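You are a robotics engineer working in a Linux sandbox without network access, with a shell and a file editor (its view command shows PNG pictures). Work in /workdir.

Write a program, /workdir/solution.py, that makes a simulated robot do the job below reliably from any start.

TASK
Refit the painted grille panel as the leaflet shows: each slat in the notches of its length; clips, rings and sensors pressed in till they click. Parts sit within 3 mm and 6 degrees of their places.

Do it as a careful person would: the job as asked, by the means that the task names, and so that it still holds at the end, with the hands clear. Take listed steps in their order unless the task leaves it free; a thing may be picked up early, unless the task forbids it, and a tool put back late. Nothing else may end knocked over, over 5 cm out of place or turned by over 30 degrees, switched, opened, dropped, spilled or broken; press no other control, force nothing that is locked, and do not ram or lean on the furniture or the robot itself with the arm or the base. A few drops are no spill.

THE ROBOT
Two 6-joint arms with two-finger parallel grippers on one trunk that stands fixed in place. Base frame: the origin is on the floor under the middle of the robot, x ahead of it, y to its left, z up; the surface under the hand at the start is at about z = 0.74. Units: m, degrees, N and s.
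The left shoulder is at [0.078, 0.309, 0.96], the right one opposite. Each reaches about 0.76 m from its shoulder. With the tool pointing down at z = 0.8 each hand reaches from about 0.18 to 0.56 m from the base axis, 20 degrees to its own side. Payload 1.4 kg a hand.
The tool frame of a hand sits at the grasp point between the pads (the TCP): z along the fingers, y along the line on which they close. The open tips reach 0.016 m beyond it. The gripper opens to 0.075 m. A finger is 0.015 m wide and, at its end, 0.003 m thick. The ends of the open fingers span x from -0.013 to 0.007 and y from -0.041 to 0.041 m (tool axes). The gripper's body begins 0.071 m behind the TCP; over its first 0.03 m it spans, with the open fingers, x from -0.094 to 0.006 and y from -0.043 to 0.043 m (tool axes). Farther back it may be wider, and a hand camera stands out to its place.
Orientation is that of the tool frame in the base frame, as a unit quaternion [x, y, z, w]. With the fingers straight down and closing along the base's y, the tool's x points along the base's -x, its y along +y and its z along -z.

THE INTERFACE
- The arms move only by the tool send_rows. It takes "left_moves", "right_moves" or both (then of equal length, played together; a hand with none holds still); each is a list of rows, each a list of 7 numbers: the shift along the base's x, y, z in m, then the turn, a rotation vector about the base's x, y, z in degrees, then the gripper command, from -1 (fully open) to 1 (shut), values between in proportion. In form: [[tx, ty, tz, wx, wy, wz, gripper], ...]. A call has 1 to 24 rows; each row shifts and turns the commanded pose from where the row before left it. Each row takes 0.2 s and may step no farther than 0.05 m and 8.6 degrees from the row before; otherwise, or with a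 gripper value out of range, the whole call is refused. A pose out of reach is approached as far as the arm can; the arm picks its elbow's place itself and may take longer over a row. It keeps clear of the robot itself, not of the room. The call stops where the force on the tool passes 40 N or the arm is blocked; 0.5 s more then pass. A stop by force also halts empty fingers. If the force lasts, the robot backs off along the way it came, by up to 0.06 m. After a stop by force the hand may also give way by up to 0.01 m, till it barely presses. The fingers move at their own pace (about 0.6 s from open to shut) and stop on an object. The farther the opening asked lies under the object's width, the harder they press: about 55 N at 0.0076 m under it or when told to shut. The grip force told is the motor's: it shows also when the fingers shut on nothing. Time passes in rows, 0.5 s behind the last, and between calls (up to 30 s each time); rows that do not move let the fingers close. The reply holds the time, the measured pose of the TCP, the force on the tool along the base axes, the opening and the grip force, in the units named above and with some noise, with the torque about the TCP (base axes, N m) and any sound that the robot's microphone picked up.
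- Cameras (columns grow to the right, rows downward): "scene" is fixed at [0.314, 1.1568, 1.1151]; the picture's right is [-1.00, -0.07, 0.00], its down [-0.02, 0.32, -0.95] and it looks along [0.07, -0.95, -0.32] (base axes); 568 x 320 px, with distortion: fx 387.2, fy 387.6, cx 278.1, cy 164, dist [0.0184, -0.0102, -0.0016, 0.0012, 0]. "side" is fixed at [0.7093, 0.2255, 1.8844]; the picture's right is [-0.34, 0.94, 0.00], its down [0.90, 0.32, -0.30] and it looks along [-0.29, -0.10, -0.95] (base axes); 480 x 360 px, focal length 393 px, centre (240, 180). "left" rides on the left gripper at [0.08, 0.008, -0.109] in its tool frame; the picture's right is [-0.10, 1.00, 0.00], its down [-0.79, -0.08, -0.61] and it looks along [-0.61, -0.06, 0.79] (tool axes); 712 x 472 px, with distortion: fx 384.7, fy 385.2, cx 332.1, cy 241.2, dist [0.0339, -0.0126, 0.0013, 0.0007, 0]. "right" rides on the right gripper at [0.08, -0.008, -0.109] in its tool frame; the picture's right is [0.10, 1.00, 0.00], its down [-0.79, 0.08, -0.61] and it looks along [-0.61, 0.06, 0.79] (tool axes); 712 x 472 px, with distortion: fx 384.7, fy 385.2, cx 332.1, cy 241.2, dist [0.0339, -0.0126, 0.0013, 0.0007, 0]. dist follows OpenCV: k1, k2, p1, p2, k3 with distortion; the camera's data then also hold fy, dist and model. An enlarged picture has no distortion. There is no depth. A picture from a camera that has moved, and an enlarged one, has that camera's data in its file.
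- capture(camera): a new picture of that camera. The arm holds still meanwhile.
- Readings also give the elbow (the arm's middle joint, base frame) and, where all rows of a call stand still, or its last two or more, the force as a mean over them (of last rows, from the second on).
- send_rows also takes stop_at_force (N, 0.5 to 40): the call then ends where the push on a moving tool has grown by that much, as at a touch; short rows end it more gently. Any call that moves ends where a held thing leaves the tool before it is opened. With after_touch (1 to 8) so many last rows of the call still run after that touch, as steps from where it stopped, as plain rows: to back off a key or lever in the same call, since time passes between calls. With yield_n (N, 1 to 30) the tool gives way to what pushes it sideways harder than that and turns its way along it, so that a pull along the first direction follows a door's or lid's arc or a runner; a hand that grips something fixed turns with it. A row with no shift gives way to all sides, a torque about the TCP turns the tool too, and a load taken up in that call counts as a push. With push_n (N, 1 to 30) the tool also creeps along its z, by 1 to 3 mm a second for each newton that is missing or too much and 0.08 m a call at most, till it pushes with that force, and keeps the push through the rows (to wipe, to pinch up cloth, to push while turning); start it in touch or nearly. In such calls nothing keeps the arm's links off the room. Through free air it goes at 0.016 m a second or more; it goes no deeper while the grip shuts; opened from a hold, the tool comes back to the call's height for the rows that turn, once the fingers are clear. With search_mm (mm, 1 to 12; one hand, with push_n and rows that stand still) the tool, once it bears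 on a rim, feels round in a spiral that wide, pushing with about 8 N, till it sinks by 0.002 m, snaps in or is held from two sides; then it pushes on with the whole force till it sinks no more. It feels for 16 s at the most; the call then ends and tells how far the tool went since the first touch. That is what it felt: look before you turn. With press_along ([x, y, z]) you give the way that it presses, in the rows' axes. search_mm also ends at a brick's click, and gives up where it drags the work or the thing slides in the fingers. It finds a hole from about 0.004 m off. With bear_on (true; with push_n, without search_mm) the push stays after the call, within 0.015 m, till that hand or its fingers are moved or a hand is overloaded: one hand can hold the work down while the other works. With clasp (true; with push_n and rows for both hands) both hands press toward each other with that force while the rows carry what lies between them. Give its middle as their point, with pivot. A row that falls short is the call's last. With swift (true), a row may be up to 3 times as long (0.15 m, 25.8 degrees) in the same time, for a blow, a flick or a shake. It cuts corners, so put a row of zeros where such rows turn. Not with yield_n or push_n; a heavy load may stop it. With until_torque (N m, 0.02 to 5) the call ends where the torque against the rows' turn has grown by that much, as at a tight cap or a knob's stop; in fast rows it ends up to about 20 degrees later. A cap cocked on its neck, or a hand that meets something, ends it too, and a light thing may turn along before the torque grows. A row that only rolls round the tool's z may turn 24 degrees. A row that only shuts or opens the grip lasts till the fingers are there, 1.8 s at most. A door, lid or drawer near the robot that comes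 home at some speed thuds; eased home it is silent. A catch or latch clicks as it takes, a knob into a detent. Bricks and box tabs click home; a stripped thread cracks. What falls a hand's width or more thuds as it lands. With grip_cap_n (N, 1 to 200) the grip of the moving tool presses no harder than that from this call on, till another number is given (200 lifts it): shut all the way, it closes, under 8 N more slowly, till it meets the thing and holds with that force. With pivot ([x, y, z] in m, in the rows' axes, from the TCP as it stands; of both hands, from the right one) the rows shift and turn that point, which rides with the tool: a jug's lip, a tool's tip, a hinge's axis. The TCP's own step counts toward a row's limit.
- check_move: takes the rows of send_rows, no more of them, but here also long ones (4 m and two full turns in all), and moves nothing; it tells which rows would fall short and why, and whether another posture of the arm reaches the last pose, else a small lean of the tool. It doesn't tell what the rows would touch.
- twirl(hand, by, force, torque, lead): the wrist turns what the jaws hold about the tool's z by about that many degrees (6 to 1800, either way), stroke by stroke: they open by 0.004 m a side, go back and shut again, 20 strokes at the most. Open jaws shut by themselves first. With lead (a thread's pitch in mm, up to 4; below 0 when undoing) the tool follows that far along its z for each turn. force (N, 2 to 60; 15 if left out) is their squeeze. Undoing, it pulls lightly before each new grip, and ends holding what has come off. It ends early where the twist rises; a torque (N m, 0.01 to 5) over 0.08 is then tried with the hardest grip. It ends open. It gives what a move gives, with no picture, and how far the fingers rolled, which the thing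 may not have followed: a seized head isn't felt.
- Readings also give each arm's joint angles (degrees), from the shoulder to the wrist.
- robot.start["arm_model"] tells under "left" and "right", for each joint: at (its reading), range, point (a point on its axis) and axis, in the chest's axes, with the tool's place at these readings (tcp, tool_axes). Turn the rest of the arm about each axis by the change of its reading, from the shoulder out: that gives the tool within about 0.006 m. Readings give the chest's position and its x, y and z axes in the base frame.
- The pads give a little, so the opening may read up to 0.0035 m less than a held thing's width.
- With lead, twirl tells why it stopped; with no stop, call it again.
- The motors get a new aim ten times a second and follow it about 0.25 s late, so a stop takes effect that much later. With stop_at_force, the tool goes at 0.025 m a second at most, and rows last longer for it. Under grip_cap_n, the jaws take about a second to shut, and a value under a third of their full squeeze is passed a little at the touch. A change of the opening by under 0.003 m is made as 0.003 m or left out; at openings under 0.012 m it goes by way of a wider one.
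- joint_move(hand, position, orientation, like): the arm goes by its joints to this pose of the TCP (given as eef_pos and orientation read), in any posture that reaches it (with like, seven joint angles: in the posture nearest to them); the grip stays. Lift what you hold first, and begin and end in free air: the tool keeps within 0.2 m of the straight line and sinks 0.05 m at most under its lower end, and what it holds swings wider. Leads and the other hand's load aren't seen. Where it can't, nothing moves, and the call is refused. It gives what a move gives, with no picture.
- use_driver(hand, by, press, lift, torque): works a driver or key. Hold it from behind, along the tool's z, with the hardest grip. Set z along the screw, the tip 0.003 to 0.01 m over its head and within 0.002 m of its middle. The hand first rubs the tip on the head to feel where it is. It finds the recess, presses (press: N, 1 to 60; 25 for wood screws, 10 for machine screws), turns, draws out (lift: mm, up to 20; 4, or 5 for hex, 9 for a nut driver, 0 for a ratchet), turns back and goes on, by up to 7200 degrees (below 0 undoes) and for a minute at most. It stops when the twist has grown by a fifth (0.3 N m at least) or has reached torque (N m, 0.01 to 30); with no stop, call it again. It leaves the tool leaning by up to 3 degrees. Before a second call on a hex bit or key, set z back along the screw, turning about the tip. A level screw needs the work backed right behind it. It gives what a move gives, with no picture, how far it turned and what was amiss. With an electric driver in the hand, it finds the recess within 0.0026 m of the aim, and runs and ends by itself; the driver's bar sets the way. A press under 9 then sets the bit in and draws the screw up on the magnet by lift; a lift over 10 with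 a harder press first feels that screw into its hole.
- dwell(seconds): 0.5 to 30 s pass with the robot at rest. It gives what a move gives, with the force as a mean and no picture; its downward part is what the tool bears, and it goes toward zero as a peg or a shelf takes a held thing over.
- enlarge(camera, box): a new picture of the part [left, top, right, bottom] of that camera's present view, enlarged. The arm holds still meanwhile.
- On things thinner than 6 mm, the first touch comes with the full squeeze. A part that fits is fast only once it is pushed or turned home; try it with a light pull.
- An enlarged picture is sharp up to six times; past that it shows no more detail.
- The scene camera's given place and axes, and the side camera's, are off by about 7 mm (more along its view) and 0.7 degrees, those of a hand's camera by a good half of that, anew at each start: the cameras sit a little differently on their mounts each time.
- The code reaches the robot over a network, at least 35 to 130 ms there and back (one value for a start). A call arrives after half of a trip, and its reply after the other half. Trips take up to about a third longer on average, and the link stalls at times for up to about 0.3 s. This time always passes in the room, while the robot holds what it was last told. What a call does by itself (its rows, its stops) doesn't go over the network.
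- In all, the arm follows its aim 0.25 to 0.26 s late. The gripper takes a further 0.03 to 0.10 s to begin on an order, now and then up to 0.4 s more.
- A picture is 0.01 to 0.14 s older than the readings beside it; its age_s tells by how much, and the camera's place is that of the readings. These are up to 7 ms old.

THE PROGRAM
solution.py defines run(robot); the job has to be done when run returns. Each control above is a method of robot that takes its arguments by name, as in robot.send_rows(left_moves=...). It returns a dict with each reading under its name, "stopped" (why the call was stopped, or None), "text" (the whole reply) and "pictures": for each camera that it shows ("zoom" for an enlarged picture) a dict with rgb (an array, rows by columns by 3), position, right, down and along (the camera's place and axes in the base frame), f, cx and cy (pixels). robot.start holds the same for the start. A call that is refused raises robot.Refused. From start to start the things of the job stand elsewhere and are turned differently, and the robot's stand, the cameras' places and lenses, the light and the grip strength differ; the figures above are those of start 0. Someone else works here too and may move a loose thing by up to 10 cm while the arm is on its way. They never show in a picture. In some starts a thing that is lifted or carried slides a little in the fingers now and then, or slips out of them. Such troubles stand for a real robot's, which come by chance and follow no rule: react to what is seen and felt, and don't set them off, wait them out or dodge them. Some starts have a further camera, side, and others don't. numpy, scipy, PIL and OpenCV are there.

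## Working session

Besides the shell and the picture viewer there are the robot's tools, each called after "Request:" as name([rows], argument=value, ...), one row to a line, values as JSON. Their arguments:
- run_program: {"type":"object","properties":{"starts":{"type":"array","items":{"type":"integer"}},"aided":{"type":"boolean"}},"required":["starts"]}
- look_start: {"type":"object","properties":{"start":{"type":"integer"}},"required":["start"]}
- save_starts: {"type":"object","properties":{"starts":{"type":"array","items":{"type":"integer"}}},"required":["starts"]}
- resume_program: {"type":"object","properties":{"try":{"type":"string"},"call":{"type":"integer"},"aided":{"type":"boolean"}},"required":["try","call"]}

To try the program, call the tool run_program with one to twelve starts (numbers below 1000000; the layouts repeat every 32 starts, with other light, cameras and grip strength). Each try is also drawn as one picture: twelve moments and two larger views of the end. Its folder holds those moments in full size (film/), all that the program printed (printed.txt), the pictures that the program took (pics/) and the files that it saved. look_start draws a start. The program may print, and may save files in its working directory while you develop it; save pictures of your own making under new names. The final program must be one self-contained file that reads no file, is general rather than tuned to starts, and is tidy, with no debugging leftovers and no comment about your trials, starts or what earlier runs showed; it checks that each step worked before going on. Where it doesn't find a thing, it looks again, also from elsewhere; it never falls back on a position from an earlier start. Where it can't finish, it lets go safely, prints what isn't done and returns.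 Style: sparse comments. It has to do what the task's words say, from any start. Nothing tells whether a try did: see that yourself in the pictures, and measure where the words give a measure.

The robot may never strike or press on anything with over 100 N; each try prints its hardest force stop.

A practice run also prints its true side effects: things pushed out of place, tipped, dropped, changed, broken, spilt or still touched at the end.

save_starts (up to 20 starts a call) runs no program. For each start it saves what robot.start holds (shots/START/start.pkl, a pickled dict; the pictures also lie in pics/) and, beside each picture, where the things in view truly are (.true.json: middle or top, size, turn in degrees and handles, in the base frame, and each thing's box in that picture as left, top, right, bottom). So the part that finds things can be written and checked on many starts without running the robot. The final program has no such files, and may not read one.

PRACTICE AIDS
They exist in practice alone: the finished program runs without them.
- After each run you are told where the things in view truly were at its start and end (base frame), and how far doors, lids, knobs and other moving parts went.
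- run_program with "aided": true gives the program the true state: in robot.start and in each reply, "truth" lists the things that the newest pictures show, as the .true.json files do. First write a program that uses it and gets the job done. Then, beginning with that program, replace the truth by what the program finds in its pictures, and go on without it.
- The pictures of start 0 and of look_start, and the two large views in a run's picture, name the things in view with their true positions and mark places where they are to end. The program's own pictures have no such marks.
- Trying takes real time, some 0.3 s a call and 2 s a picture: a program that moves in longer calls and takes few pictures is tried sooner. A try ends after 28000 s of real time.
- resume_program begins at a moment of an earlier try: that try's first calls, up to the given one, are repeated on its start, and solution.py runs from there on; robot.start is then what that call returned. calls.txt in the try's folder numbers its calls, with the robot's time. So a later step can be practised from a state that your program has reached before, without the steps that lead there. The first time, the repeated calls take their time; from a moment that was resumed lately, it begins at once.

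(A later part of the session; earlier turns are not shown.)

```bash
cd /workdir && cat src/i_hands.py
```

```text
# ---------------------------------------------------------------- taking and putting parts

AIMS = grid(span(7 * MM, 0.5 * MM), span(7 * MM, 0.5 * MM))

# Stages of laying a long part in (mm and degrees): rows, the first end's height, the slant, that end's shifts along and aside, the swing.
INTO_NOTCH = np.array([(0, 14, 4.5, 19, 4, 0), (3, 4.5, 4.5, 19, 4, 0), (5, 4.5, 4.5, 7, 4, 0), (10, 4.5, 4.5, 3, -10, 0),
                       (4, 2, 4.5, -4, 0, 0), (2, 2, 4.5, -4, 0, 0)])
ONTO_BOSS = np.array([(0, 8, 9, -3, 0, 0), (5, 4.3, 9, -3, 0.9, 0), (3, 3.7, 9, -2, -1.3, 0), (3, 3.3, 9, -1, 1.4, 0),
                      (3, 2.9, 9, 0, -1.6, 0), (3, 2.5, 9, 1.3, 1.7, 0), (3, 2, 9, 2.6, -1.9, 0), (4, 1.5, 9, 4, 0.5, 0)])
LOWERING = np.array([(4, 0.5, 3.6, 0, 0, 0), (3, 0, 3.2, 0, 0, 0.6), (4, 0, 2.7, 0, 0, -0.8), (4, -0.5, 2.2, 0, 0, 1),
                     (5, -1, 1.6, 0, 0, -1.5), (8, -1, 1, 0, 0, 2.4), (12, -1, 0.3, 0, 0, -3.5), (14, -1, -0.5, 0, 0, 4),
                     (8, -1.5, -1.2, 0, 0, 0), (4, -3, 0, 0, 0, 0)])


def row_by_row(stages):
    times = np.cumsum(stages[:, 0])
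    return np.array([np.interp(np.arange(times[0], times[-1] + 1), times, column) for column in stages[:, 1:].T]).T


def way_out(tool, height):
    """The tool's pose once it has risen, along its pads, till the fingertips are at this height."""
    up = unit(UP - tool[:3, 1] * tool[2, 1])
    return shift(*up * (height - apply(tool, TIP_CORNERS)[:, 2].min())) @ tool


def enters(tips):
    """How likely a part whose tip comes down at each of tips is to enter a seat that lies at each of AIMS."""
    return 1 / (1 + (np.linalg.norm(tips[..., None, :] - AIMS, axis=-1) / (1.4 * MM)) ** 6)


class Hands(Bench):
    def others(self, part):
        return self.fixtures() + self.placed(part)

    def refute(self, part, why="isn't where it was"):
        self.refuted.append(part)
        raise Gone(part, why)

    def identify(self, part, kinds):
        """Tells a slat's length from a view that shows both of its ends."""
        views, doubted = [], False
        for _ in range(4):
            corners = part.middle + apply(spin(heading(part.T[:3, 0])), grid((-0.15, 0.15), (-0.02, 0.02), [0]))
            views.append(self.view_of(corners, 0.27, unlike=views))
            best, *rest = sorted((fit_resting(views[-1], kind, part.T, self.others(part), 10 * MM) for kind in kinds), key=lambda seen: -seen.score)
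            note("identify", [(s.kind.name, round(s.score, 2), round(s.sight, 2)) for s in [best] + rest])
            keep("ident%d" % _REC.n, (pack(views[-1]), best.kind.name, best.T))
            if best.score < (0.4 if doubted else 0.15):
                self.refute(part)
            if best.score < 0.4:
                doubted = True
                continue
            part.kind, part.T = best.kind, raised(best.T, part.T[2, 3] - best.T[2, 3])
            if best.sight > 0.97 and all(best.score > 1.12 * other.score for other in rest):
                return
        raise Gone(part, "can't be told from the others")

    def spot(self, arm, part):
        """Measures a resting part from close by. Its apparent size mends the hand's height."""
        view = self.look(arm)
        rise = 1.5 if part.kind.round else 0.3 if view.located or part.kind in SLATS else 2
        seen = fit_resting(view, part.kind, part.T, self.others(part), 12 * MM, rise * MM, any_way=False)
        if seen.score < 0.6:
            seen = fit_resting(view, part.kind, part.T, self.others(part), 12 * MM, rise * MM)
        note("spot", part.kind.name, round(seen.score, 2), getattr(seen, "dev", ""), "moved", ((seen.middle - part.middle) / MM).round(1), view.located)
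        keep("spot%d" % _REC.n, (pack(view), part.kind.name, seen.T, part.T))
        if seen.edges < (0.4 if part.astray else 0.5) or seen.score < 0.25:
            arm.failures.append(arm.tool)
            self.refute(part)
        higher = seen.middle[2] - part.middle[2]
        part.T, part.score = raised(seen.T, -higher), max(seen.score, part.score)
        arm.error[2] -= higher

    def approach(self, arm, part, prices):
        """Brings the open hand over a part, and returns the pose to grip at."""
        G, own = grips(part.kind)
        limit = np.inf
        for look in range(4):
            if prices is None:
                cost, poses, openings = seizings(arm, part, self.relief())
            else:
                cost, poses, openings = takings(arm, part.kind, part.T, G, self.relief())
                cost = cost + own + prices
            if not cost.min() < limit:
                break
            limit = min(limit, cost.min() + 5)
            k = (cost + look * np.linalg.norm(gap(arm.tool, poses)[:, 3:], axis=1) / (5 * DEG)).argmin()
            hover = way_out(poses[k], max(part.corners[:, 2].max() + 14 * MM, TALLEST + 3 * MM))
            miss = gap(arm.tool, hover)
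            note("take", arm.side, part.kind.name, "cost", round(cost[k], 1), "tilt", attitude(poses[k]), "miss", (miss / UNITS).round(1))
            if look and norm(miss[:3]) < 14 * MM and norm(miss[3:]) < 12 * DEG:
                if openings[k] != arm.opening:
                    arm.grip(openings[k])
                arm.settle(hover, 1.2 * MM, tries=2)
                return poses[k]
            self.travel(arm, hover, openings[k])
            self.spot(arm, part)
        arm.failures.append(arm.tool)
        raise Trouble(f"a {part.kind.name} can't be reached as planned")

    def take(self, arm, part, prices=None):
        """Lifts a part. prices: what each of its usual grips will cost afterwards; without them any grip will do."""
        goal = self.approach(arm, part, prices)
        hover, opening = arm.tool, arm.opening
        least, most = (0.6 * opening - 7 * MM, opening - 6 * MM) if prices is None else part.kind.width + np.array([-4.5, 0.4]) * MM
        blocked = arm.move(goal, pace=10 * MM) or gap(goal, arm.tool)[2] > 6 * MM
        if not blocked:
            arm.settle(goal, 1.0 * MM, tries=2)
            note("at part", (gap(arm.tool, goal) / UNITS).round(1))
            arm.grip(0)
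            note("gripped", round(arm.width / MM, 1))
            if part.kind is TRIM and arm.width > most + 1.5 * MM:
                # The pads have caught its plate, so the hand is lower than reckoned.
                arm.grip(opening)
                arm.error[2] -= 3.5 * MM
                arm.settle(goal, 1.0 * MM, tries=2)
                arm.grip(0)
                note("gripped again", round(arm.width / MM, 1))
        if blocked or not least < arm.width < most:
            arm.grip(opening)
            arm.withdraw(hover)
            arm.failures.append(goal)
            raise Gone(part, "wasn't gripped")
        hold = inv(arm.tool) @ part.T
        hold = hold if prices is None and part.kind.round else squared(part.kind, hold)
        arm.load, arm.hold, arm.origin = part, hold, arm.tool
        if prices is None or part.astray:
            with contextlib.suppress(Trouble):
                arm.origin = self.room_for(arm, part, hold, arm.tool @ hold)
        arm.move(raised(arm.tool, 25 * MM), pace=10 * MM)
        self.check_hold(arm, first=True)

    def check_hold(self, arm, first=False):
        """Measures how the part lies in the hand. Returns whether the panel showed where the hand is."""
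        view, part = self.look(arm), arm.load
        tool = view.T @ inv(arm.mount)
        pads, start = apply(tool, PADS), tool @ arm.hold
        if part.kind.round:
            sigma = np.array([1.5 * MM, 0.5 * MM, 1.2 * MM, 0.7 * DEG, 2 * DEG, 0.7 * DEG])
        else:
            sigma = np.array([1.0 * MM, 0.4 * MM, 0.3 * MM, 0.4 * DEG, 0.2 * DEG, 0.5 * DEG])
        fit = refine([view], part.shape, start, scatter(tool, sigma * (1 if first else 0.5)), pads, self.others(part))
        if fit.score < 0.6:
            swivel = 8 if part.kind.round else 1 if part.kind in SLATS else 4
            slid = pin_down([view], part.shape, start, scatter(tool, (4 * MM, 0.6 * MM, 3 * MM, DEG, swivel * DEG, DEG)), pads, self.others(part), 0.9)
            note("SLID?", round(fit.score, 2), fit.count, round(slid.score, 2), slid.count)
            if slid.score > max(fit.score + 0.2, 0.55) and slid.count > 0.6 * fit.count:
                fit = slid
        note("hold", round(fit.score, 2), fit.count, (gap(shift(*PADS), inv(tool) @ fit.T @ inv(arm.hold) @ shift(*PADS)) / UNITS).round(1), "width", round(arm.width / MM, 1), view.located)
        keep("hold%d" % _REC.n, (pack(view), part.kind.name, fit.T, start))
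        if fit.score < 0.33:
            arm.failures.append(arm.origin)
            raise Trouble(f"a {part.kind.name} lies askew in the fingers")
        part.T, arm.hold = fit.T, inv(tool) @ fit.T
        tell(self, part)  # dev
        return view.located

    def present(self, arm, place, posed, dip=0):
        """Brings the held part to posed(its pose at place), and returns that pose at place, dipped by so many degrees at most."""
        part, target = arm.load, None
        relief = self.relief(part)
        for look in range(4):
            if target is None or np.isinf(berth(arm, raised(target, 3.5 * MM)[None] @ inv(arm.hold), part.kind.width + 4 * MM, relief)[0]):
                cost, poses = puttings(arm, part.kind, raised(place, 2.5 * MM), inv(arm.hold)[None], relief, span(dip, 3))
                note("put", round(cost[0], 1), attitude(poses[0]))
                if np.isinf(cost[0]):
                    arm.failures.append(arm.origin)
                    raise Trouble(f"a {part.kind.name} can't be put in place with this hold")
                target = poses[0] @ arm.hold
                target[:3, 3] = place[:3, 3]
            goal = posed(target) @ inv(arm.hold)
            miss = gap(arm.tool, goal)
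            note("present", "miss", (miss / UNITS).round(1))
            if look and norm(miss[:3]) < 6 * MM and norm(miss[3:]) < 3 * DEG:
                break
            if norm(miss[:3]) < 20 * MM and norm(miss[3:]) < 15 * DEG:
                arm.move(goal)
            else:
                self.travel(arm, goal)
            if not self.check_hold(arm) and any(place is seat for seat in part.kind.seats):
                arm.move(raised(goal, 35 * MM))
                self.look(arm)
                arm.move(posed(target) @ inv(arm.hold))
        return target

    def lay_in(self, arm, seat):
        """A long part goes in slanted, first with the end under the camera. A slat's end slides along the window's edge till its
        notch catches it, a trim's is rocked onto its boss. The other end is swung while it sinks, till it drops."""
        part, kind = arm.load, arm.load.kind
        inset, entering = (6, INTO_NOTCH) if kind in SLATS else (12.25, ONTO_BOSS)
        end = shift(kind.ends[1, 0] + inset * MM)

        def posed(target, height, slant, along, aside, swing):
            return target @ end @ shift(along * MM, aside * MM, height * MM) @ spin(swing * DEG) @ turn(1, -slant * DEG) @ inv(end)

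        for offset in (0, 0, 2, -2, 0):
            target = self.present(arm, seat, lambda target: raised(posed(target, *entering[0, 1:]), 4 * MM))
            stages = entering * (1, 1, 1, 1, np.sign(target[0, 1]), 1) + (0, 0, 0, 0, offset, 0)
            poses = [posed(target, *stance) @ inv(arm.hold) for stance in row_by_row(stages)]
            arm.move(raised(poses[0], 2 * MM))
            arm.settle(poses[0], 1.0 * MM, lever=0.12, tries=3)
            stopped = arm.trace(poses)
            along, aside, height = (inv(target @ end) @ part.T @ end)[:3, 3] / MM
            note("ENTERED", kind.name, np.round((along, aside, height), 1), (gap(poses[-1], arm.tool) / UNITS).round(1), arm.force)
            tell(self, arm.load)  # dev
            if not stopped and (kind is TRIM or max(along, height) < 6):
                stages = np.vstack([stages[-1], LOWERING + np.array([0, 0, 0, along - 3, aside, 0]) * (kind in SLATS)])
                poses = [posed(target, *stance) @ inv(arm.hold) for stance in row_by_row(stages)]
                stopped = arm.trace(poses)
                note("HEIGHT", kind.name, round(gap(target @ inv(arm.hold), arm.tool)[2] / MM, 1), (gap(target, arm.load.T) / UNITS).round(1), arm.force)
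                tell(self, arm.load)  # dev
                if not stopped and gap(target @ inv(arm.hold), arm.tool)[2] < 3 * MM:
                    arm.trace([poses[-1], raised(arm.tool, -1 * MM)])
                    return
            arm.withdraw(raised(arm.tool, kind.entry + 8 * MM - gap(target @ inv(arm.hold), arm.tool)[2]))
        arm.failures.append(arm.tool)
        raise Trouble(f"a {kind.name} won't go in")

    def sink(self, arm, goal, heights):
        """Lowers the hand towards goal by stages, circling a little, for as long as it follows. Returns its height over goal."""
        s = np.linspace(0, 1, 9)
        circling = 0.9 * MM * np.sin(np.pi * s) * [np.cos(3 * np.pi * s), np.sin(3 * np.pi * s)]
        for high, low in zip(heights, heights[1:]):
            stopped = arm.trace(shift(*circling, high + s * (low - high)) @ goal)
            height = gap(goal, arm.tool)[2]
            note("    sink", round(low / MM, 1), (gap(goal, arm.tool) / UNITS).round(1), arm.force)
            if stopped or height > low + 2.6 * MM:
                break
        if not stopped and height > low + 1.5 * MM:
            arm.trace([raised(goal, low), raised(goal, height - 1 * MM)])
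        return height

    def feel_in(self, arm, seat):
        """A round part is dipped where it is likeliest to go in, given where earlier dips met the rim.
        The doubt is greatest along the camera's ray, and a tilted hand creeps ahead as it sinks."""
        kind = arm.load.kind
        untried = np.ones(len(AIMS))
        heights = np.r_[kind.entry + 2 * MM, np.linspace(kind.entry - 5 * MM, 0.5 * MM, 1 + int(np.ceil((kind.entry - 5.5 * MM) / (5 * MM))))]
        axes = []
        for dip in range(12):
            if dip % 3 == 0:
                target = self.present(arm, seat, lambda target: raised(target, kind.entry + 7 * MM), dip=9)
                axes.append(arm.hold[:3, 2])
                if angle_between(axes[0], axes[-1]) > 6 * DEG:
                    raise Trouble(f"a {kind.name} has turned in the fingers")
                ray = unit(seat[:3, 3] - apply(arm.tool, arm.mount[:3, 3]))[:2]
                spread = np.linalg.cholesky((1.5 * MM) ** 2 * np.eye(2) + (3 * MM) ** 2 * np.outer(ray, ray))
                likely = (1 + (np.linalg.solve(spread, (AIMS + 1.2 * MM * arm.tool[:2, 2]).T) ** 2).sum(0)) ** -2
            aim = AIMS[(enters(AIMS) @ (likely * untried)).argmax()]
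            goal = shift(*aim) @ target @ inv(arm.hold)
            arm.move(raised(goal, kind.entry + 3.5 * MM))
            arm.settle(raised(goal, heights[0]), 0.7 * MM, tries=3)
            untried *= 1 - 0.85 * enters(arm.load.T[:2, 3] - seat[:2, 3])
            note("  dip", dip, (aim / MM).round(1), (gap(goal, arm.tool) / UNITS).round(1))
            height = self.sink(arm, goal, heights)
            note("HEIGHT", kind.name, round(height / MM, 1))
            tell(self, arm.load)  # dev
            if height < 5 * MM:
                return
            arm.move(raised(arm.tool, kind.entry + 3.5 * MM - height))
        arm.failures.append(arm.tool)
        raise Trouble(f"a {kind.name} won't go in")

    def push(self, part, force):
        """Presses with the fingertips on a part that stands in its seat. Returns whether it clicked."""
        relief = self.relief(part)
        options = [(*pushings(arm, part, relief), arm) for arm in self.arms]
        cost, goal, opening, arm = min(options, key=lambda option: option[0] + (option[3].side in self.parked))
        note("push", arm.side, round(cost, 1), attitude(goal))
        if np.isinf(cost):
            raise Trouble(f"a {part.kind.name} can't be pressed")
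        hover = raised(goal, 22 * MM)
        self.travel(arm, hover, opening)
        if not self.sits(part, [self.look(arm)]):
            self.confirm(part)
            self.travel(arm, hover, opening)
            self.look(arm)
        arm.move(raised(goal, 10 * MM))
        arm.settle(raised(goal, 8 * MM), 0.8 * MM, tries=2)
        arm.clicked = False
        arm.press(force)
        note("  pushed", (gap(goal, arm.tool) / UNITS).round(1), arm.clicked, arm.force)
        tell(self, part)  # dev
        arm.withdraw(hover)
        return arm.clicked

    def let_go(self, arm):
        part, arm.load = arm.load, None
        arm.grip(arm.width + 8.5 * MM)
        arm.withdraw(way_out(arm.tool, part.corners[:, 2].max() + 14 * MM))

    def free_places(self, part, rest, turns):
        """Poses on the table, among the parts' first places and in so many turns of 30 degrees, with room round the part."""
        relief = self.relief(part)
        room = cv2.distanceTransform((relief.maps[0] == 0).astype(np.uint8), cv2.DIST_L2, 3) * MM
        points, places = grid(span(0.4, 0.02), span(0.6, 0.02)), []
        for T in spin(30 * DEG * np.arange(turns)) @ rest:
            outlines = points[:, None] + apply(T, part.shape.points)[:, :2]
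            inside = (outlines @ self.table[:, :2].T + self.table[:, 2]).max((1, 2)) < 0
            clear = inside * room[tuple(((outlines - relief.LOW) / MM).astype(int).T)].min(0)
            enough = np.clip(0.7 * clear.max(), 12 * MM, (32 if part.kind.round else 18) * MM)
            places += [shift(x, y, TABLE) @ T for x, y in thinned(points[clear > enough], 24)]
        return np.reshape(places, (-1, 4, 4))

    def room_for(self, arm, part, hold, T):
        """The tool's pose for laying a part on a free place, with the same side up as at T."""
        poses = self.free_places(part, part.kind.grounded(pose(T[:3, :3])), 12) @ inv(hold)
        cost = berth(arm, poses, part.kind.width + 14 * MM, self.relief(part)) + np.abs(arm.reach(poses) - 0.36) / (40 * MM)
        if not np.isfinite(cost).any():
            raise Trouble(f"there is no room for a {part.kind.name}")
        return poses[cost.argmin()]

    def hand_over(self, giver, taker):
        """Passes the held part to the other hand, in a grip with which that can lay it down the right way up."""
        part = giver.load
        cost, meet, grip = meeting(giver, taker, self.relief(part))
        note("meeting", round(cost, 1))
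        if np.isinf(cost):
            giver.failures.append(giver.origin)
            raise Trouble(f"a {part.kind.name} can't be turned over")
        origin = self.room_for(taker, part, inv(grip), UPRIGHT)
        self.travel(giver, meet)
        giver.failures.append(meet)
        self.parked.discard(taker.side)
        self.follow(taker, part.T @ grip @ shift(0, 0, -BACK_OFF), min(part.kind.width + 24 * MM, OPEN))
        for distance, doubt in ((50 * MM, 1), (28 * MM, 0.4)):
            taker.move(part.T @ grip @ shift(0, 0, -distance), pace=15 * MM)
            view = taker.look()
            cov = np.diag([6 * MM * doubt] * 3 + [4 * DEG * doubt] * 3) ** 2
            fit = pin_down([view], part.shape, part.T, cov, part.middle, [(hand_shape(giver.width), giver.tool)], 0.9)
            note("offered", round(fit.score, 2), fit.count, (gap(part.T, fit.T) / UNITS).round(1))
            keep("hold%d" % _REC.n, (pack(view), part.kind.name, fit.T, part.T))
            part.T = fit.T if fit.score > 0.45 else part.T
        if not taker.move(part.T @ grip, pace=10 * MM):
            taker.settle(part.T @ grip, 1.0 * MM, tries=2)
            taker.grip(0)
            note("taken over", round(taker.width / MM, 1))
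        if not abs(taker.width - part.kind.width) < 5 * MM:
            taker.grip(part.kind.width + 24 * MM)
            taker.move(taker.tool @ shift(0, 0, -BACK_OFF), pace=15 * MM)
            raise Trouble(f"a {part.kind.name} wasn't taken over")
        giver.load = None
        taker.load, taker.hold, taker.origin = part, squared(part.kind, inv(taker.tool) @ part.T), origin
        giver.grip(giver.width + 16 * MM)
        giver.move(giver.tool @ shift(0, 0, -BACK_OFF / 2), pace=10 * MM)
        taker.move(taker.tool @ shift(0, 0, -BACK_OFF))

    def put_back(self, arm):
        """Lays the held part down where it was taken, or on the free place that was chosen for it."""
        part = arm.load
        self.travel(arm, raised(arm.origin, 30 * MM))
        sunk = max(TABLE - apply(arm.origin @ arm.hold, part.shape.hull)[:, 2].min(), 0)
        arm.move(raised(arm.origin, sunk + 4 * MM), pace=8 * MM)
        arm.move(raised(arm.origin, sunk), pace=2 * MM)
        self.let_go(arm)
        raise Gone(part, "was put back")

    def lay_down(self, arm, place):
        part = arm.load
        target = self.present(arm, place, lambda target: raised(target, 20 * MM), dip=30 * part.kind.round)
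        target = raised(target, TABLE - apply(target, part.shape.hull)[:, 2].min())
        arm.move(raised(target, 3 * MM) @ inv(arm.hold), pace=8 * MM)
        arm.move(raised(target, -1 * MM) @ inv(arm.hold), pace=2 * MM)
        note("  laid down", (gap(target, part.T) / UNITS).round(1), arm.force)
        self.let_go(arm)
        part.T, part.astray = place, False

    def sits(self, part, views):
        """Whether the views show the part in its seat, rather than on the rim or elsewhere."""
        kind, others = part.kind, self.others(part)
        sigma = (MM, MM, 2 * MM, 2 * DEG, 2 * DEG, DEG) if kind.round else (0.6 * MM, 0.6 * MM, MM, 0.5 * DEG, 0.3 * DEG, 0.3 * DEG)
        seated = refine(views, part.shape, part.T, scatter(part.T, sigma), None, others)
        sigma = (2 * MM, 2 * MM, 5 * MM, 5 * DEG, 5 * DEG, DEG) if kind.round else (2 * MM, 2 * MM, 4 * MM, 0.5 * DEG, 2 * DEG, 0.8 * DEG)
        free = pin_down(views, part.shape, part.T, scatter(part.T, sigma), part.middle, others)
        best = free if free.score > seated.score + 0.06 else seated
        like = np.mean([likeness(view, part.shape, best.T, others)[0] for view in views])
        note("SITS", kind.name, [(round(f.score, 2), f.count, round(kind.apart(f.T, part.T) / MM, 1)) for f in (seated, free)], round(like, 2), [v.located for v in views])
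        keep("seat%d" % _REC.n, (pack(views[-1]), kind.name, best.T, part.T, [pack(v) for v in views[:-1]], [(p.kind.name, p.T) for p in self.parts if p is not part]))
        tell(self, part)  # dev
        return best.score * like > (0.3 if kind in SLATS else 0.4) and kind.apart(best.T, part.T) < kind.entry / 2

    def confirm(self, part):
        """Looks at a part in its seat from two sides, and from a third if these leave a doubt."""
        views = []
        for _ in range(3):
            views.append(self.view_of(apply(part.T, 1.1 * part.shape.hull), 0.25, unlike=views, axis=part.T[:3, 0] * (not part.kind.round)))
            if len(views) > 1 and self.sits(part, views[-2:]):
                return
        raise Gone(part, "isn't in its seat")
```

```bash
cd /workdir && cat src/e_arm.py src/f_plan.py
```

```text
# ---------------------------------------------------------------- kinematics and its calibration

class Chain:
    """An arm's kinematics, for many poses at once. Angles: azimuth, shoulder, elbow, wrist pitch, wrist swing, roll."""

    def __init__(self, model, chest):
        joints = [k for k, (low, high) in enumerate(model["range"]) if high > low]
        points = apply(chest, np.array(model["point"])[joints])
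        axes = unit(np.array(model["axis"])[joints] @ chest[:3, :3].T)
        tool = chest @ frame(model["tool_axes"], model["tcp"])
        wrist = points[5] + axes[5] * ((points[4] - points[5]) @ axes[5])
        self.base = np.r_[points[0, :2], points[1, 2]]
        self.offset = norm(points[1] - self.base)
        self.links = np.array([norm(points[2] - points[1]), norm(points[3] - points[2]), norm(wrist - points[3])])
        self.wrist = apply(inv(tool), wrist)
        at = self.angles(tool)[0]
        turned = self.pose(at + 0.01 * np.eye(6))
        signs = np.sign([gap(tool, T)[3:] @ axis for T, axis in zip(turned, axes)])
        spans = (np.array(model["range"])[joints] - np.array(model["at"])[joints, None]) * DEG
        self.limits = np.sort(at[:, None] + signs[:, None] * spans, 1)

    def joints(self, q):
        """Where the elbow, the wrist's pitch joint and the wrist's middle are."""
        pitch = np.cumsum(q[..., 1:4], -1)
        out, up = self.offset + np.cumsum(self.links * np.sin(pitch), -1), np.cumsum(self.links * np.cos(pitch), -1)
        return self.base + np.stack([out * np.cos(q[..., :1]), out * np.sin(q[..., :1]), up], -1)

    def pose(self, q):
        T = turn(2, q[..., 0]) @ turn(1, q[..., 1:4].sum(-1)) @ turn(0, q[..., 4]) @ turn(2, q[..., 5])
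        T[..., :3, 3] = self.joints(q)[..., 2, :] - T[..., :3, :3] @ self.wrist
        return T

    def angles(self, T):
        """The angles for poses, or for the nearest ones in reach, and by how much those fall short."""
        wrist = T[..., :3, 3] + T[..., :3, :3] @ self.wrist - self.base
        azimuth = np.arctan2(wrist[..., 1], wrist[..., 0])
        M = turn(2, -azimuth) @ T
        pitch = np.arctan2(M[..., 0, 2], M[..., 2, 2]) % (2 * np.pi)
        upper, fore, last = self.links
        out = np.hypot(wrist[..., 0], wrist[..., 1]) - self.offset - last * np.sin(pitch)
        up = wrist[..., 2] - last * np.cos(pitch)
        longest = np.sqrt(upper ** 2 + fore ** 2 + 2 * upper * fore * np.cos(4 * DEG))
        length = np.minimum(np.hypot(out, up), longest)
        elbow = np.arccos(np.clip((length ** 2 - upper ** 2 - fore ** 2) / (2 * upper * fore), -1, 1))
        shoulder = np.arctan2(out, up) - np.arctan2(fore * np.sin(elbow), upper + fore * np.cos(elbow))
        swing, roll = -np.arcsin(np.clip(M[..., 1, 2], -1, 1)), np.arctan2(M[..., 1, 0], M[..., 1, 1])
        return np.stack([azimuth, shoulder, elbow, pitch - shoulder - elbow, swing, roll], -1), np.hypot(out, up) - length

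    def slack(self, q):
        """How far the joint that is nearest to its limit is from it; a straight elbow counts as a limit."""
        return np.minimum(np.minimum(q - self.limits[:, 0], self.limits[:, 1] - q).min(-1), q[..., 2] - 10 * DEG)


UNMODELLED = np.diag([(0.7 * MM) ** 2] * 3 + [(0.13 * DEG) ** 2] * 3)


def weight_moments(q):
    lean = np.sin(np.cumsum(q[..., 1:4], -1)) * (0.76, 0.47, 0.15)
    return np.cumsum(lean[..., ::-1], -1)[..., ::-1]


class Calibration:
    """Where the panel stands, and each arm's joint offsets, sag and camera mount, fitted to all views of the panel."""

    def __init__(self, chains):
        self.chains = chains
        self.slots = {side: slice(6 + 15 * k, 21 + 15 * k) for k, side in enumerate(chains)}
        self.mounts = {}
        self.views = []
        self.prior = np.r_[0.5, 0.15, 0.77, 0, 0, 0, np.zeros(30)]
        arm = np.r_[[2 * DEG] * 6, [0.8 * DEG] * 3, [0.7 * MM] * 3, [0.25 * DEG] * 3]
        self.sigma = np.r_[0.3, 0.3, 3 * MM, 0.1 * DEG, 0.1 * DEG, 20 * DEG, arm, arm]
        self.values = self.prior.copy()
        self.spread = np.diag(self.sigma)

    def panel(self, values=None):
        return nudge(np.eye(4), (self.values if values is None else values)[:6])

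    def mount(self, side, values=None):
        """The camera's pose in the tool frame. It is only turned about the fingertips, which so stay where they are seen."""
        own = (self.values if values is None else values)[self.slots[side]]
        return moved(self.mounts[side], np.r_[0, 0, 0, own[12:]], 15 * MM * UP)

    def offsets(self, side, q, values=None):
        own = (self.values if values is None else values)[self.slots[side]]
        result = np.zeros(q.shape) + own[:6]
        result[..., 1:4] += own[6:9] * weight_moments(q)
        return result

    def tool(self, side, q, values=None):
        """The true pose in the world for angles as they are read."""
        own = (self.values if values is None else values)[self.slots[side]]
        return inv(self.panel(values)) @ self.chains[side].pose(q + self.offsets(side, q, values)) @ shift(*own[9:12])

    def angles(self, side, T):
        q, short = self.chains[side].angles(self.panel() @ T @ shift(*-self.values[self.slots[side]][9:12]))
        return q - self.offsets(side, q - self.offsets(side, q)), short

    def misses(self, values):
        result = np.zeros((len(self.views), 6))
        for side in self.mounts:
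            own = [k for k, view in enumerate(self.views) if view[0] == side]
            if own:
                q, seen, weights = (np.array([self.views[k][column] for k in own]) for column in (1, 2, 3))
                model = self.tool(side, q, values) @ self.mount(side, values)
                result[own] = (weights @ gap(model, seen)[..., None])[..., 0]
        return result

    def add(self, side, q, camera, cov):
        self.views.append((side, q, camera, np.linalg.inv(np.linalg.cholesky(cov + UNMODELLED))))
        for attempt in range(3):
            misses = self.misses(self.values)
            trust = 1 / np.sqrt(1 + (misses ** 2).sum(1, keepdims=True) / (40 if attempt else 4000))
            J = np.array([((self.misses(self.values + step) - misses) * trust).ravel() * 1e3 for step in np.diag(self.sigma) / 1e3]).T
            pull = J.T @ (misses * trust).ravel() + (self.values - self.prior) / self.sigma
            cov = np.linalg.inv(J.T @ J + np.eye(len(pull)))
            self.values = self.values - self.sigma * (cov @ pull)
        self.spread = self.sigma[:, None] * np.linalg.cholesky(cov)

    def doubt(self, side, q, play=0.0):
        """The covariance of the camera's pose as it is reckoned for these angles, if each has so much play."""
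        poses = [self.tool(side, q, values) @ self.mount(side, values) for values in self.values + self.spread.T / 100]
        poses += list(self.tool(side, q + play / 100 * np.eye(6)) @ self.mount(side))
        J = gap(self.tool(side, q) @ self.mount(side), np.array(poses)) * 100
        return J.T @ J + UNMODELLED


# ---------------------------------------------------------------- an arm

OPEN = 75 * MM


class Trouble(Exception):
    """A step didn't go as planned."""


class Gone(Trouble):
    """A part is no longer where it was."""

    def __init__(self, part, why):
        super().__init__(f"a {part.kind.name} {why}")
        self.part = part


class Arm:
    """Moves in the world's frame. Rows always start from the pose as read, so each move also mends the last one's error."""

    def __init__(self, robot, side, calibration):
        self.robot, self.side, self.calibration = robot, side, calibration
        self.chain = calibration.chains[side]
        self.take(robot.start)
        self.opening = self.width
        self.lens = robot.start["pictures"][side]
        self.nominal_mount = inv(self.read) @ camera_pose(self.lens)
        calibration.mounts[side] = self.nominal_mount
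        self.error = np.zeros(6)
        self.clicked = False
        self.load, self.hold, self.origin = None, None, None
        self.failures = []

    def take(self, reply):
        self.read = pose(Rotation.from_quat(reply[self.side + "_orientation"]).as_matrix(), reply[self.side + "_eef_pos"])
        self.q = self.chain.angles(self.read)[0]
        self.width = reply[self.side + "_gripper_width"]
        self.force = np.array(reply[self.side + "_contact_force"])  # dev

    @property
    def mount(self):
        return self.calibration.mount(self.side)

    @property
    def tool(self):
        return nudge(self.calibration.tool(self.side, self.q), self.error)

    @property
    def base(self):
        return apply(inv(self.calibration.panel()), self.chain.base)

    def reach(self, poses):
        return np.linalg.norm(poses[:, :2, 3] - self.base[:2], axis=1)

    def send(self, steps, **options):
        """Plays steps (shift, turn) as rows. Returns why they were stopped, or None."""
        grip = float(np.clip(1 - 2 * self.opening / OPEN, -1, 1))
        rows = [[*map(float, step[:3]), *map(float, step[3:] / DEG), grip] for step in np.asarray(steps, float)]
        for batch in batches(rows, 24):
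            try:
                reply = self.robot.send_rows(**{self.side + "_moves": batch}, **options)
            except self.robot.Refused as refusal:
                raise Trouble(f"a move was refused: {refusal}")
            self.take(reply)
            self.clicked |= any(sound in str(reply.get("heard")) for sound in ("snap", "click"))
            if "heard" in reply:  # dev
                note("heard", reply["heard"])
            if self.load is not None:
                self.load.T = self.tool @ self.hold
                if self.width < 3 * MM or "left the tool" in str(reply["stopped"]):
                    part, self.load = self.load, None
                    raise Gone(part, "slipped out of the fingers")
            if reply["stopped"] or "out of reach" in reply["text"]:
                note("stopped", reply["stopped"])
                return reply["stopped"] or "out of reach"
        return None

    def readings(self, poses):
        return self.chain.pose(self.calibration.angles(self.side, np.array([nudge(T, -self.error) for T in poses]))[0])

    def steps(self, legs, pace=35 * MM):
        """Steps along legs of poses, with a halt between one leg and the next. A load is carried gently."""
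        steps, here = [], self.read
        pace, swing = (pace, 7 * DEG) if self.load is None else (min(pace, 18 * MM), 4.5 * DEG)
        for leg in legs:
            aims = np.concatenate([[here], self.readings(leg)])
            moves = gap(aims[:-1], aims[1:])
            times = np.r_[0, np.cumsum(np.maximum(np.linalg.norm(moves[:, :3], axis=1) / pace, np.linalg.norm(moves[:, 3:], axis=1) / swing) + 1e-6)]
            marks = np.interp(np.linspace(0, times[-1], int(np.ceil(times[-1])) + 1), times, np.arange(len(aims)))
            index = np.minimum(marks.astype(int), len(moves) - 1)
            aims = np.array([nudge(aims[k], (mark - k) * moves[k]) for k, mark in zip(index, marks)])
            steps += [np.zeros(6)] * bool(steps) + list(gap(aims[:-1], aims[1:]))
            here = aims[-1]
        return steps

    def move(self, *poses, pace=35 * MM, **options):
        return self.send(self.steps([[T] for T in poses], pace), **options)

    def trace(self, poses):
        """A row for each pose after the first, which stands for the present command. For moves in contact."""
        aims = self.readings(poses)
        return self.send(gap(aims[:-1], aims[1:]))

    def press(self, force):
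        self.send(np.zeros((4, 6)), push_n=force, press_along=[0, 0, -1])

    def settle(self, T, within=0.5 * MM, lever=0.06, tries=4):
        """Moves to T and mends what the joints' friction leaves over. An angle counts as its arc at lever."""
        for _ in range(tries):
            miss = gap(self.tool, T)
            if norm(miss[:3]) < within and norm(miss[3:]) * lever < within:
                break
            if self.move(T):
                raise Trouble("the hand was stopped on its way")

    def withdraw(self, T):
        """Moves out of contact to T. After a push the command lies deep under the hand, so this may take several moves."""
        for _ in range(4):
            if self.move(T, pace=10 * MM) == "out of reach" or norm(gap(self.tool, T)[:3]) < 4 * MM:
                break

    def grip(self, opening):
        self.opening = min(opening, OPEN)
        self.send([np.zeros(6)])

    def picture(self, box=None):
        if box is None:
            return self.robot.capture(camera=self.side)["pictures"][self.side]
        return self.robot.enlarge(camera=self.side, box=[float(edge) for edge in box])["pictures"]["zoom"]

    def view(self, picture):
        view = View(picture, self.tool @ self.mount, [(hand_shape(self.width), inv(self.mount))])
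        view.source = self.side, self.q
        return view

    def look(self):
        picture = self.picture()
        self.read = camera_pose(picture) @ inv(self.nominal_mount)
        self.q = self.chain.angles(self.read)[0]
        return self.view(picture)


# ---------------------------------------------------------------- keeping clear of things

class Relief:
    """How high everything stands over the table, in whole mm on a 1 mm grid, widened by each of MARGINS."""

    LOW, CELLS, MARGINS = np.array([-0.75, -0.9]), (1400, 1800), (0, 2, 5, 12)

    def __init__(self, placed, under=None):
        heights = np.zeros(self.CELLS, np.uint8) if under is None else under.maps[0].copy()
        for shape, T in placed:
            for corners, planes in zip(shape.corners, Scene([(shape, T)]).planes):
                cells = (apply(T, corners)[:, :2] - self.LOW) / MM
                low, high = np.clip([cells.min(0), cells.max(0) + 1], 0, self.CELLS).astype(int)
                x, y = (self.LOW[k] + (np.arange(low[k], high[k]) + 0.5) * MM for k in (0, 1))
                top, bottom = np.full((len(x), len(y)), 9.0), np.full((len(x), len(y)), -9.0)
                for a, b, c, d in np.unique(planes, axis=0):
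                    level = -(a * x[:, None] + b * y + d) / (c if abs(c) > 1e-6 else 1e-6)
                    top, bottom = (np.minimum(top, level), bottom) if c > -1e-6 else (top, np.maximum(bottom, level))
                patch = heights[low[0]:high[0], low[1]:high[1]]
                patch[:] = np.maximum(patch, np.clip((top - TABLE) / MM + 0.5, 0, 255) * (top > bottom))
        self.maps = np.array([cv2.dilate(heights, cv2.getStructuringElement(cv2.MORPH_ELLIPSE, (2 * m + 1,) * 2)) for m in self.MARGINS])

    def height(self, points, level=0):
        cell = np.clip((points[..., :2] - self.LOW) / MM, 0, np.array(self.CELLS) - 1).astype(np.int32)
        return self.maps[level, cell[..., 0], cell[..., 1]] * MM + TABLE

    def depth(self, poses, points, level, floor=TABLE):
        """How far points riding on each pose lie under the relief; those marked for it keep 5 mm more away."""
        wide = points[:, 3].astype(int)
        levels, result = np.maximum(level, 2 * wide), []
        for batch in batches(poses, 500):
            placed = apply(batch.astype(np.float32), points[:, :3])
            result.append((np.maximum(self.height(placed, levels), floor) + 5 * MM * wide - placed[..., 2]).max(1))
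        return np.concatenate(result + [[]])


def tool_turn(yaw, tilt=0.0, lean=0.0):
    """yaw: where the camera faces. tilt: the fingers point ahead, the camera dips. lean: they point aside."""
    return spin(yaw) @ turn(1, -tilt) @ turn(0, lean) @ turn(1, np.pi)


def strain(arm, poses):
    """What poses cost for being near the arm's limits; infinite beyond them."""
    q, short = arm.calibration.angles(arm.side, poses)
    slack = arm.chain.slack(q)
    return np.where((short > 0) | (slack < 3 * DEG), np.inf, 2 * np.maximum(1 - slack / (18 * DEG), 0) ** 2)


def misgivings(arm, poses):
    """What poses cost for being like those at which the arm has failed."""
    near = [(np.linalg.norm(poses[:, :3, 3] - T[:3, 3], axis=1) < 50 * MM) & ((poses[:, :3, :3] * T[:3, :3]).sum((1, 2)) > 1 + 2 * np.cos(20 * DEG))
            for T in arm.failures]
    return 3.0 * sum(near)


def route(arm, goal, points, relief, above=14 * MM):
    """Legs of poses that take the hand and its load to goal over everything in between, or None."""
    start = arm.tool
    ends = arm.calibration.angles(arm.side, np.array([start, goal]))[0]
    middle = ends.mean(0)
    tucked = np.r_[middle[0], 10 * DEG, 95 * DEG, 75 * DEG, 0, middle[5]]
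    low, high = (arm.chain.limits + (5 * DEG, -5 * DEG)).T
    low[2] = 12 * DEG
    s = np.linspace(0, 1, 41)
    found = []
    for pull in (0, 0.4, 0.8):
        q = ends[0] + s[:, None] * (ends[1] - ends[0]) + pull * np.sin(np.pi * s)[:, None] * (tucked - middle)
        poses = arm.calibration.tool(arm.side, q)
        poses[:, 2, 3] = np.interp(s, (0, 1), (start[2, 3], goal[2, 3]))
        lowest = poses[:, 2, 3].copy()
        for _ in range(3):
            poses[:, 2, 3] = heights = arch(poses[:, 2, 3] + np.maximum(relief.depth(poses, points, 3, TALLEST) + above, 0))
            q = arm.calibration.angles(arm.side, poses)[0]
            within = np.clip(q, low, high)
            poses = arm.calibration.tool(arm.side, within)
            within[:, 1] -= (heights - poses[:, 2, 3]) / np.maximum(arm.reach(poses), 0.2)
            poses = arm.calibration.tool(arm.side, within)
        if relief.depth(poses, points, 2).max() < -above / 2:
            found.append(((poses[:, 2, 3] - lowest).max() + 0.1 * pull + 0.5 * np.maximum(low - q, q - high).max().clip(0), poses))
    if not found:
        return None
    poses = min(found, key=lambda item: item[0])[1]
    rises, sinks = norm(gap(start, poses[0])[:3]) > 3 * MM, norm(gap(goal, poses[-1])[:3]) > 3 * MM
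    return [poses[:1]] * rises + [poses[1:] if sinks else [*poses[1:-1], goal]] + [[goal]] * sinks


def arch(heights):
    """The lowest curve over these heights that has no dip."""
    return np.minimum(np.maximum.accumulate(heights), np.maximum.accumulate(heights[::-1])[::-1])


def viewpoints(arm, targets, distance, points, relief):
    """Tool poses whose camera shows the targets just ahead of the fingertips, and what each costs."""
    target = targets.mean(0)
    radial = heading(target - arm.base)
    yaw, tilt, farther = grid(radial + span(110 * DEG, 22 * DEG), np.arange(-30, 41, 10) * DEG, (0.75, 1)).T
    poses = tool_turn(yaw, tilt)
    rays = poses[:, :3, :3] @ arm.mount[:3, :3] @ unit((0, -0.27, 1))
    poses[:, :3, 3] = target - rays * (distance * farther)[:, None] - poses[:, :3, :3] @ arm.mount[:3, 3]
    cost = strain(arm, poses) + 2 * misgivings(arm, poses) + 12 * (1 + rays[:, 2]) + 4 * (1 - farther)
    cost += 0.3 * np.abs(arm.calibration.angles(arm.side, poses)[0] - arm.q).max(1)
    cost += 20 * (sharpness(arm.view(arm.lens), poses @ arm.mount, targets) == 0).mean(1)
    cost[relief.depth(poses, points, 3) > -12 * MM] = np.inf
    return poses, cost
```

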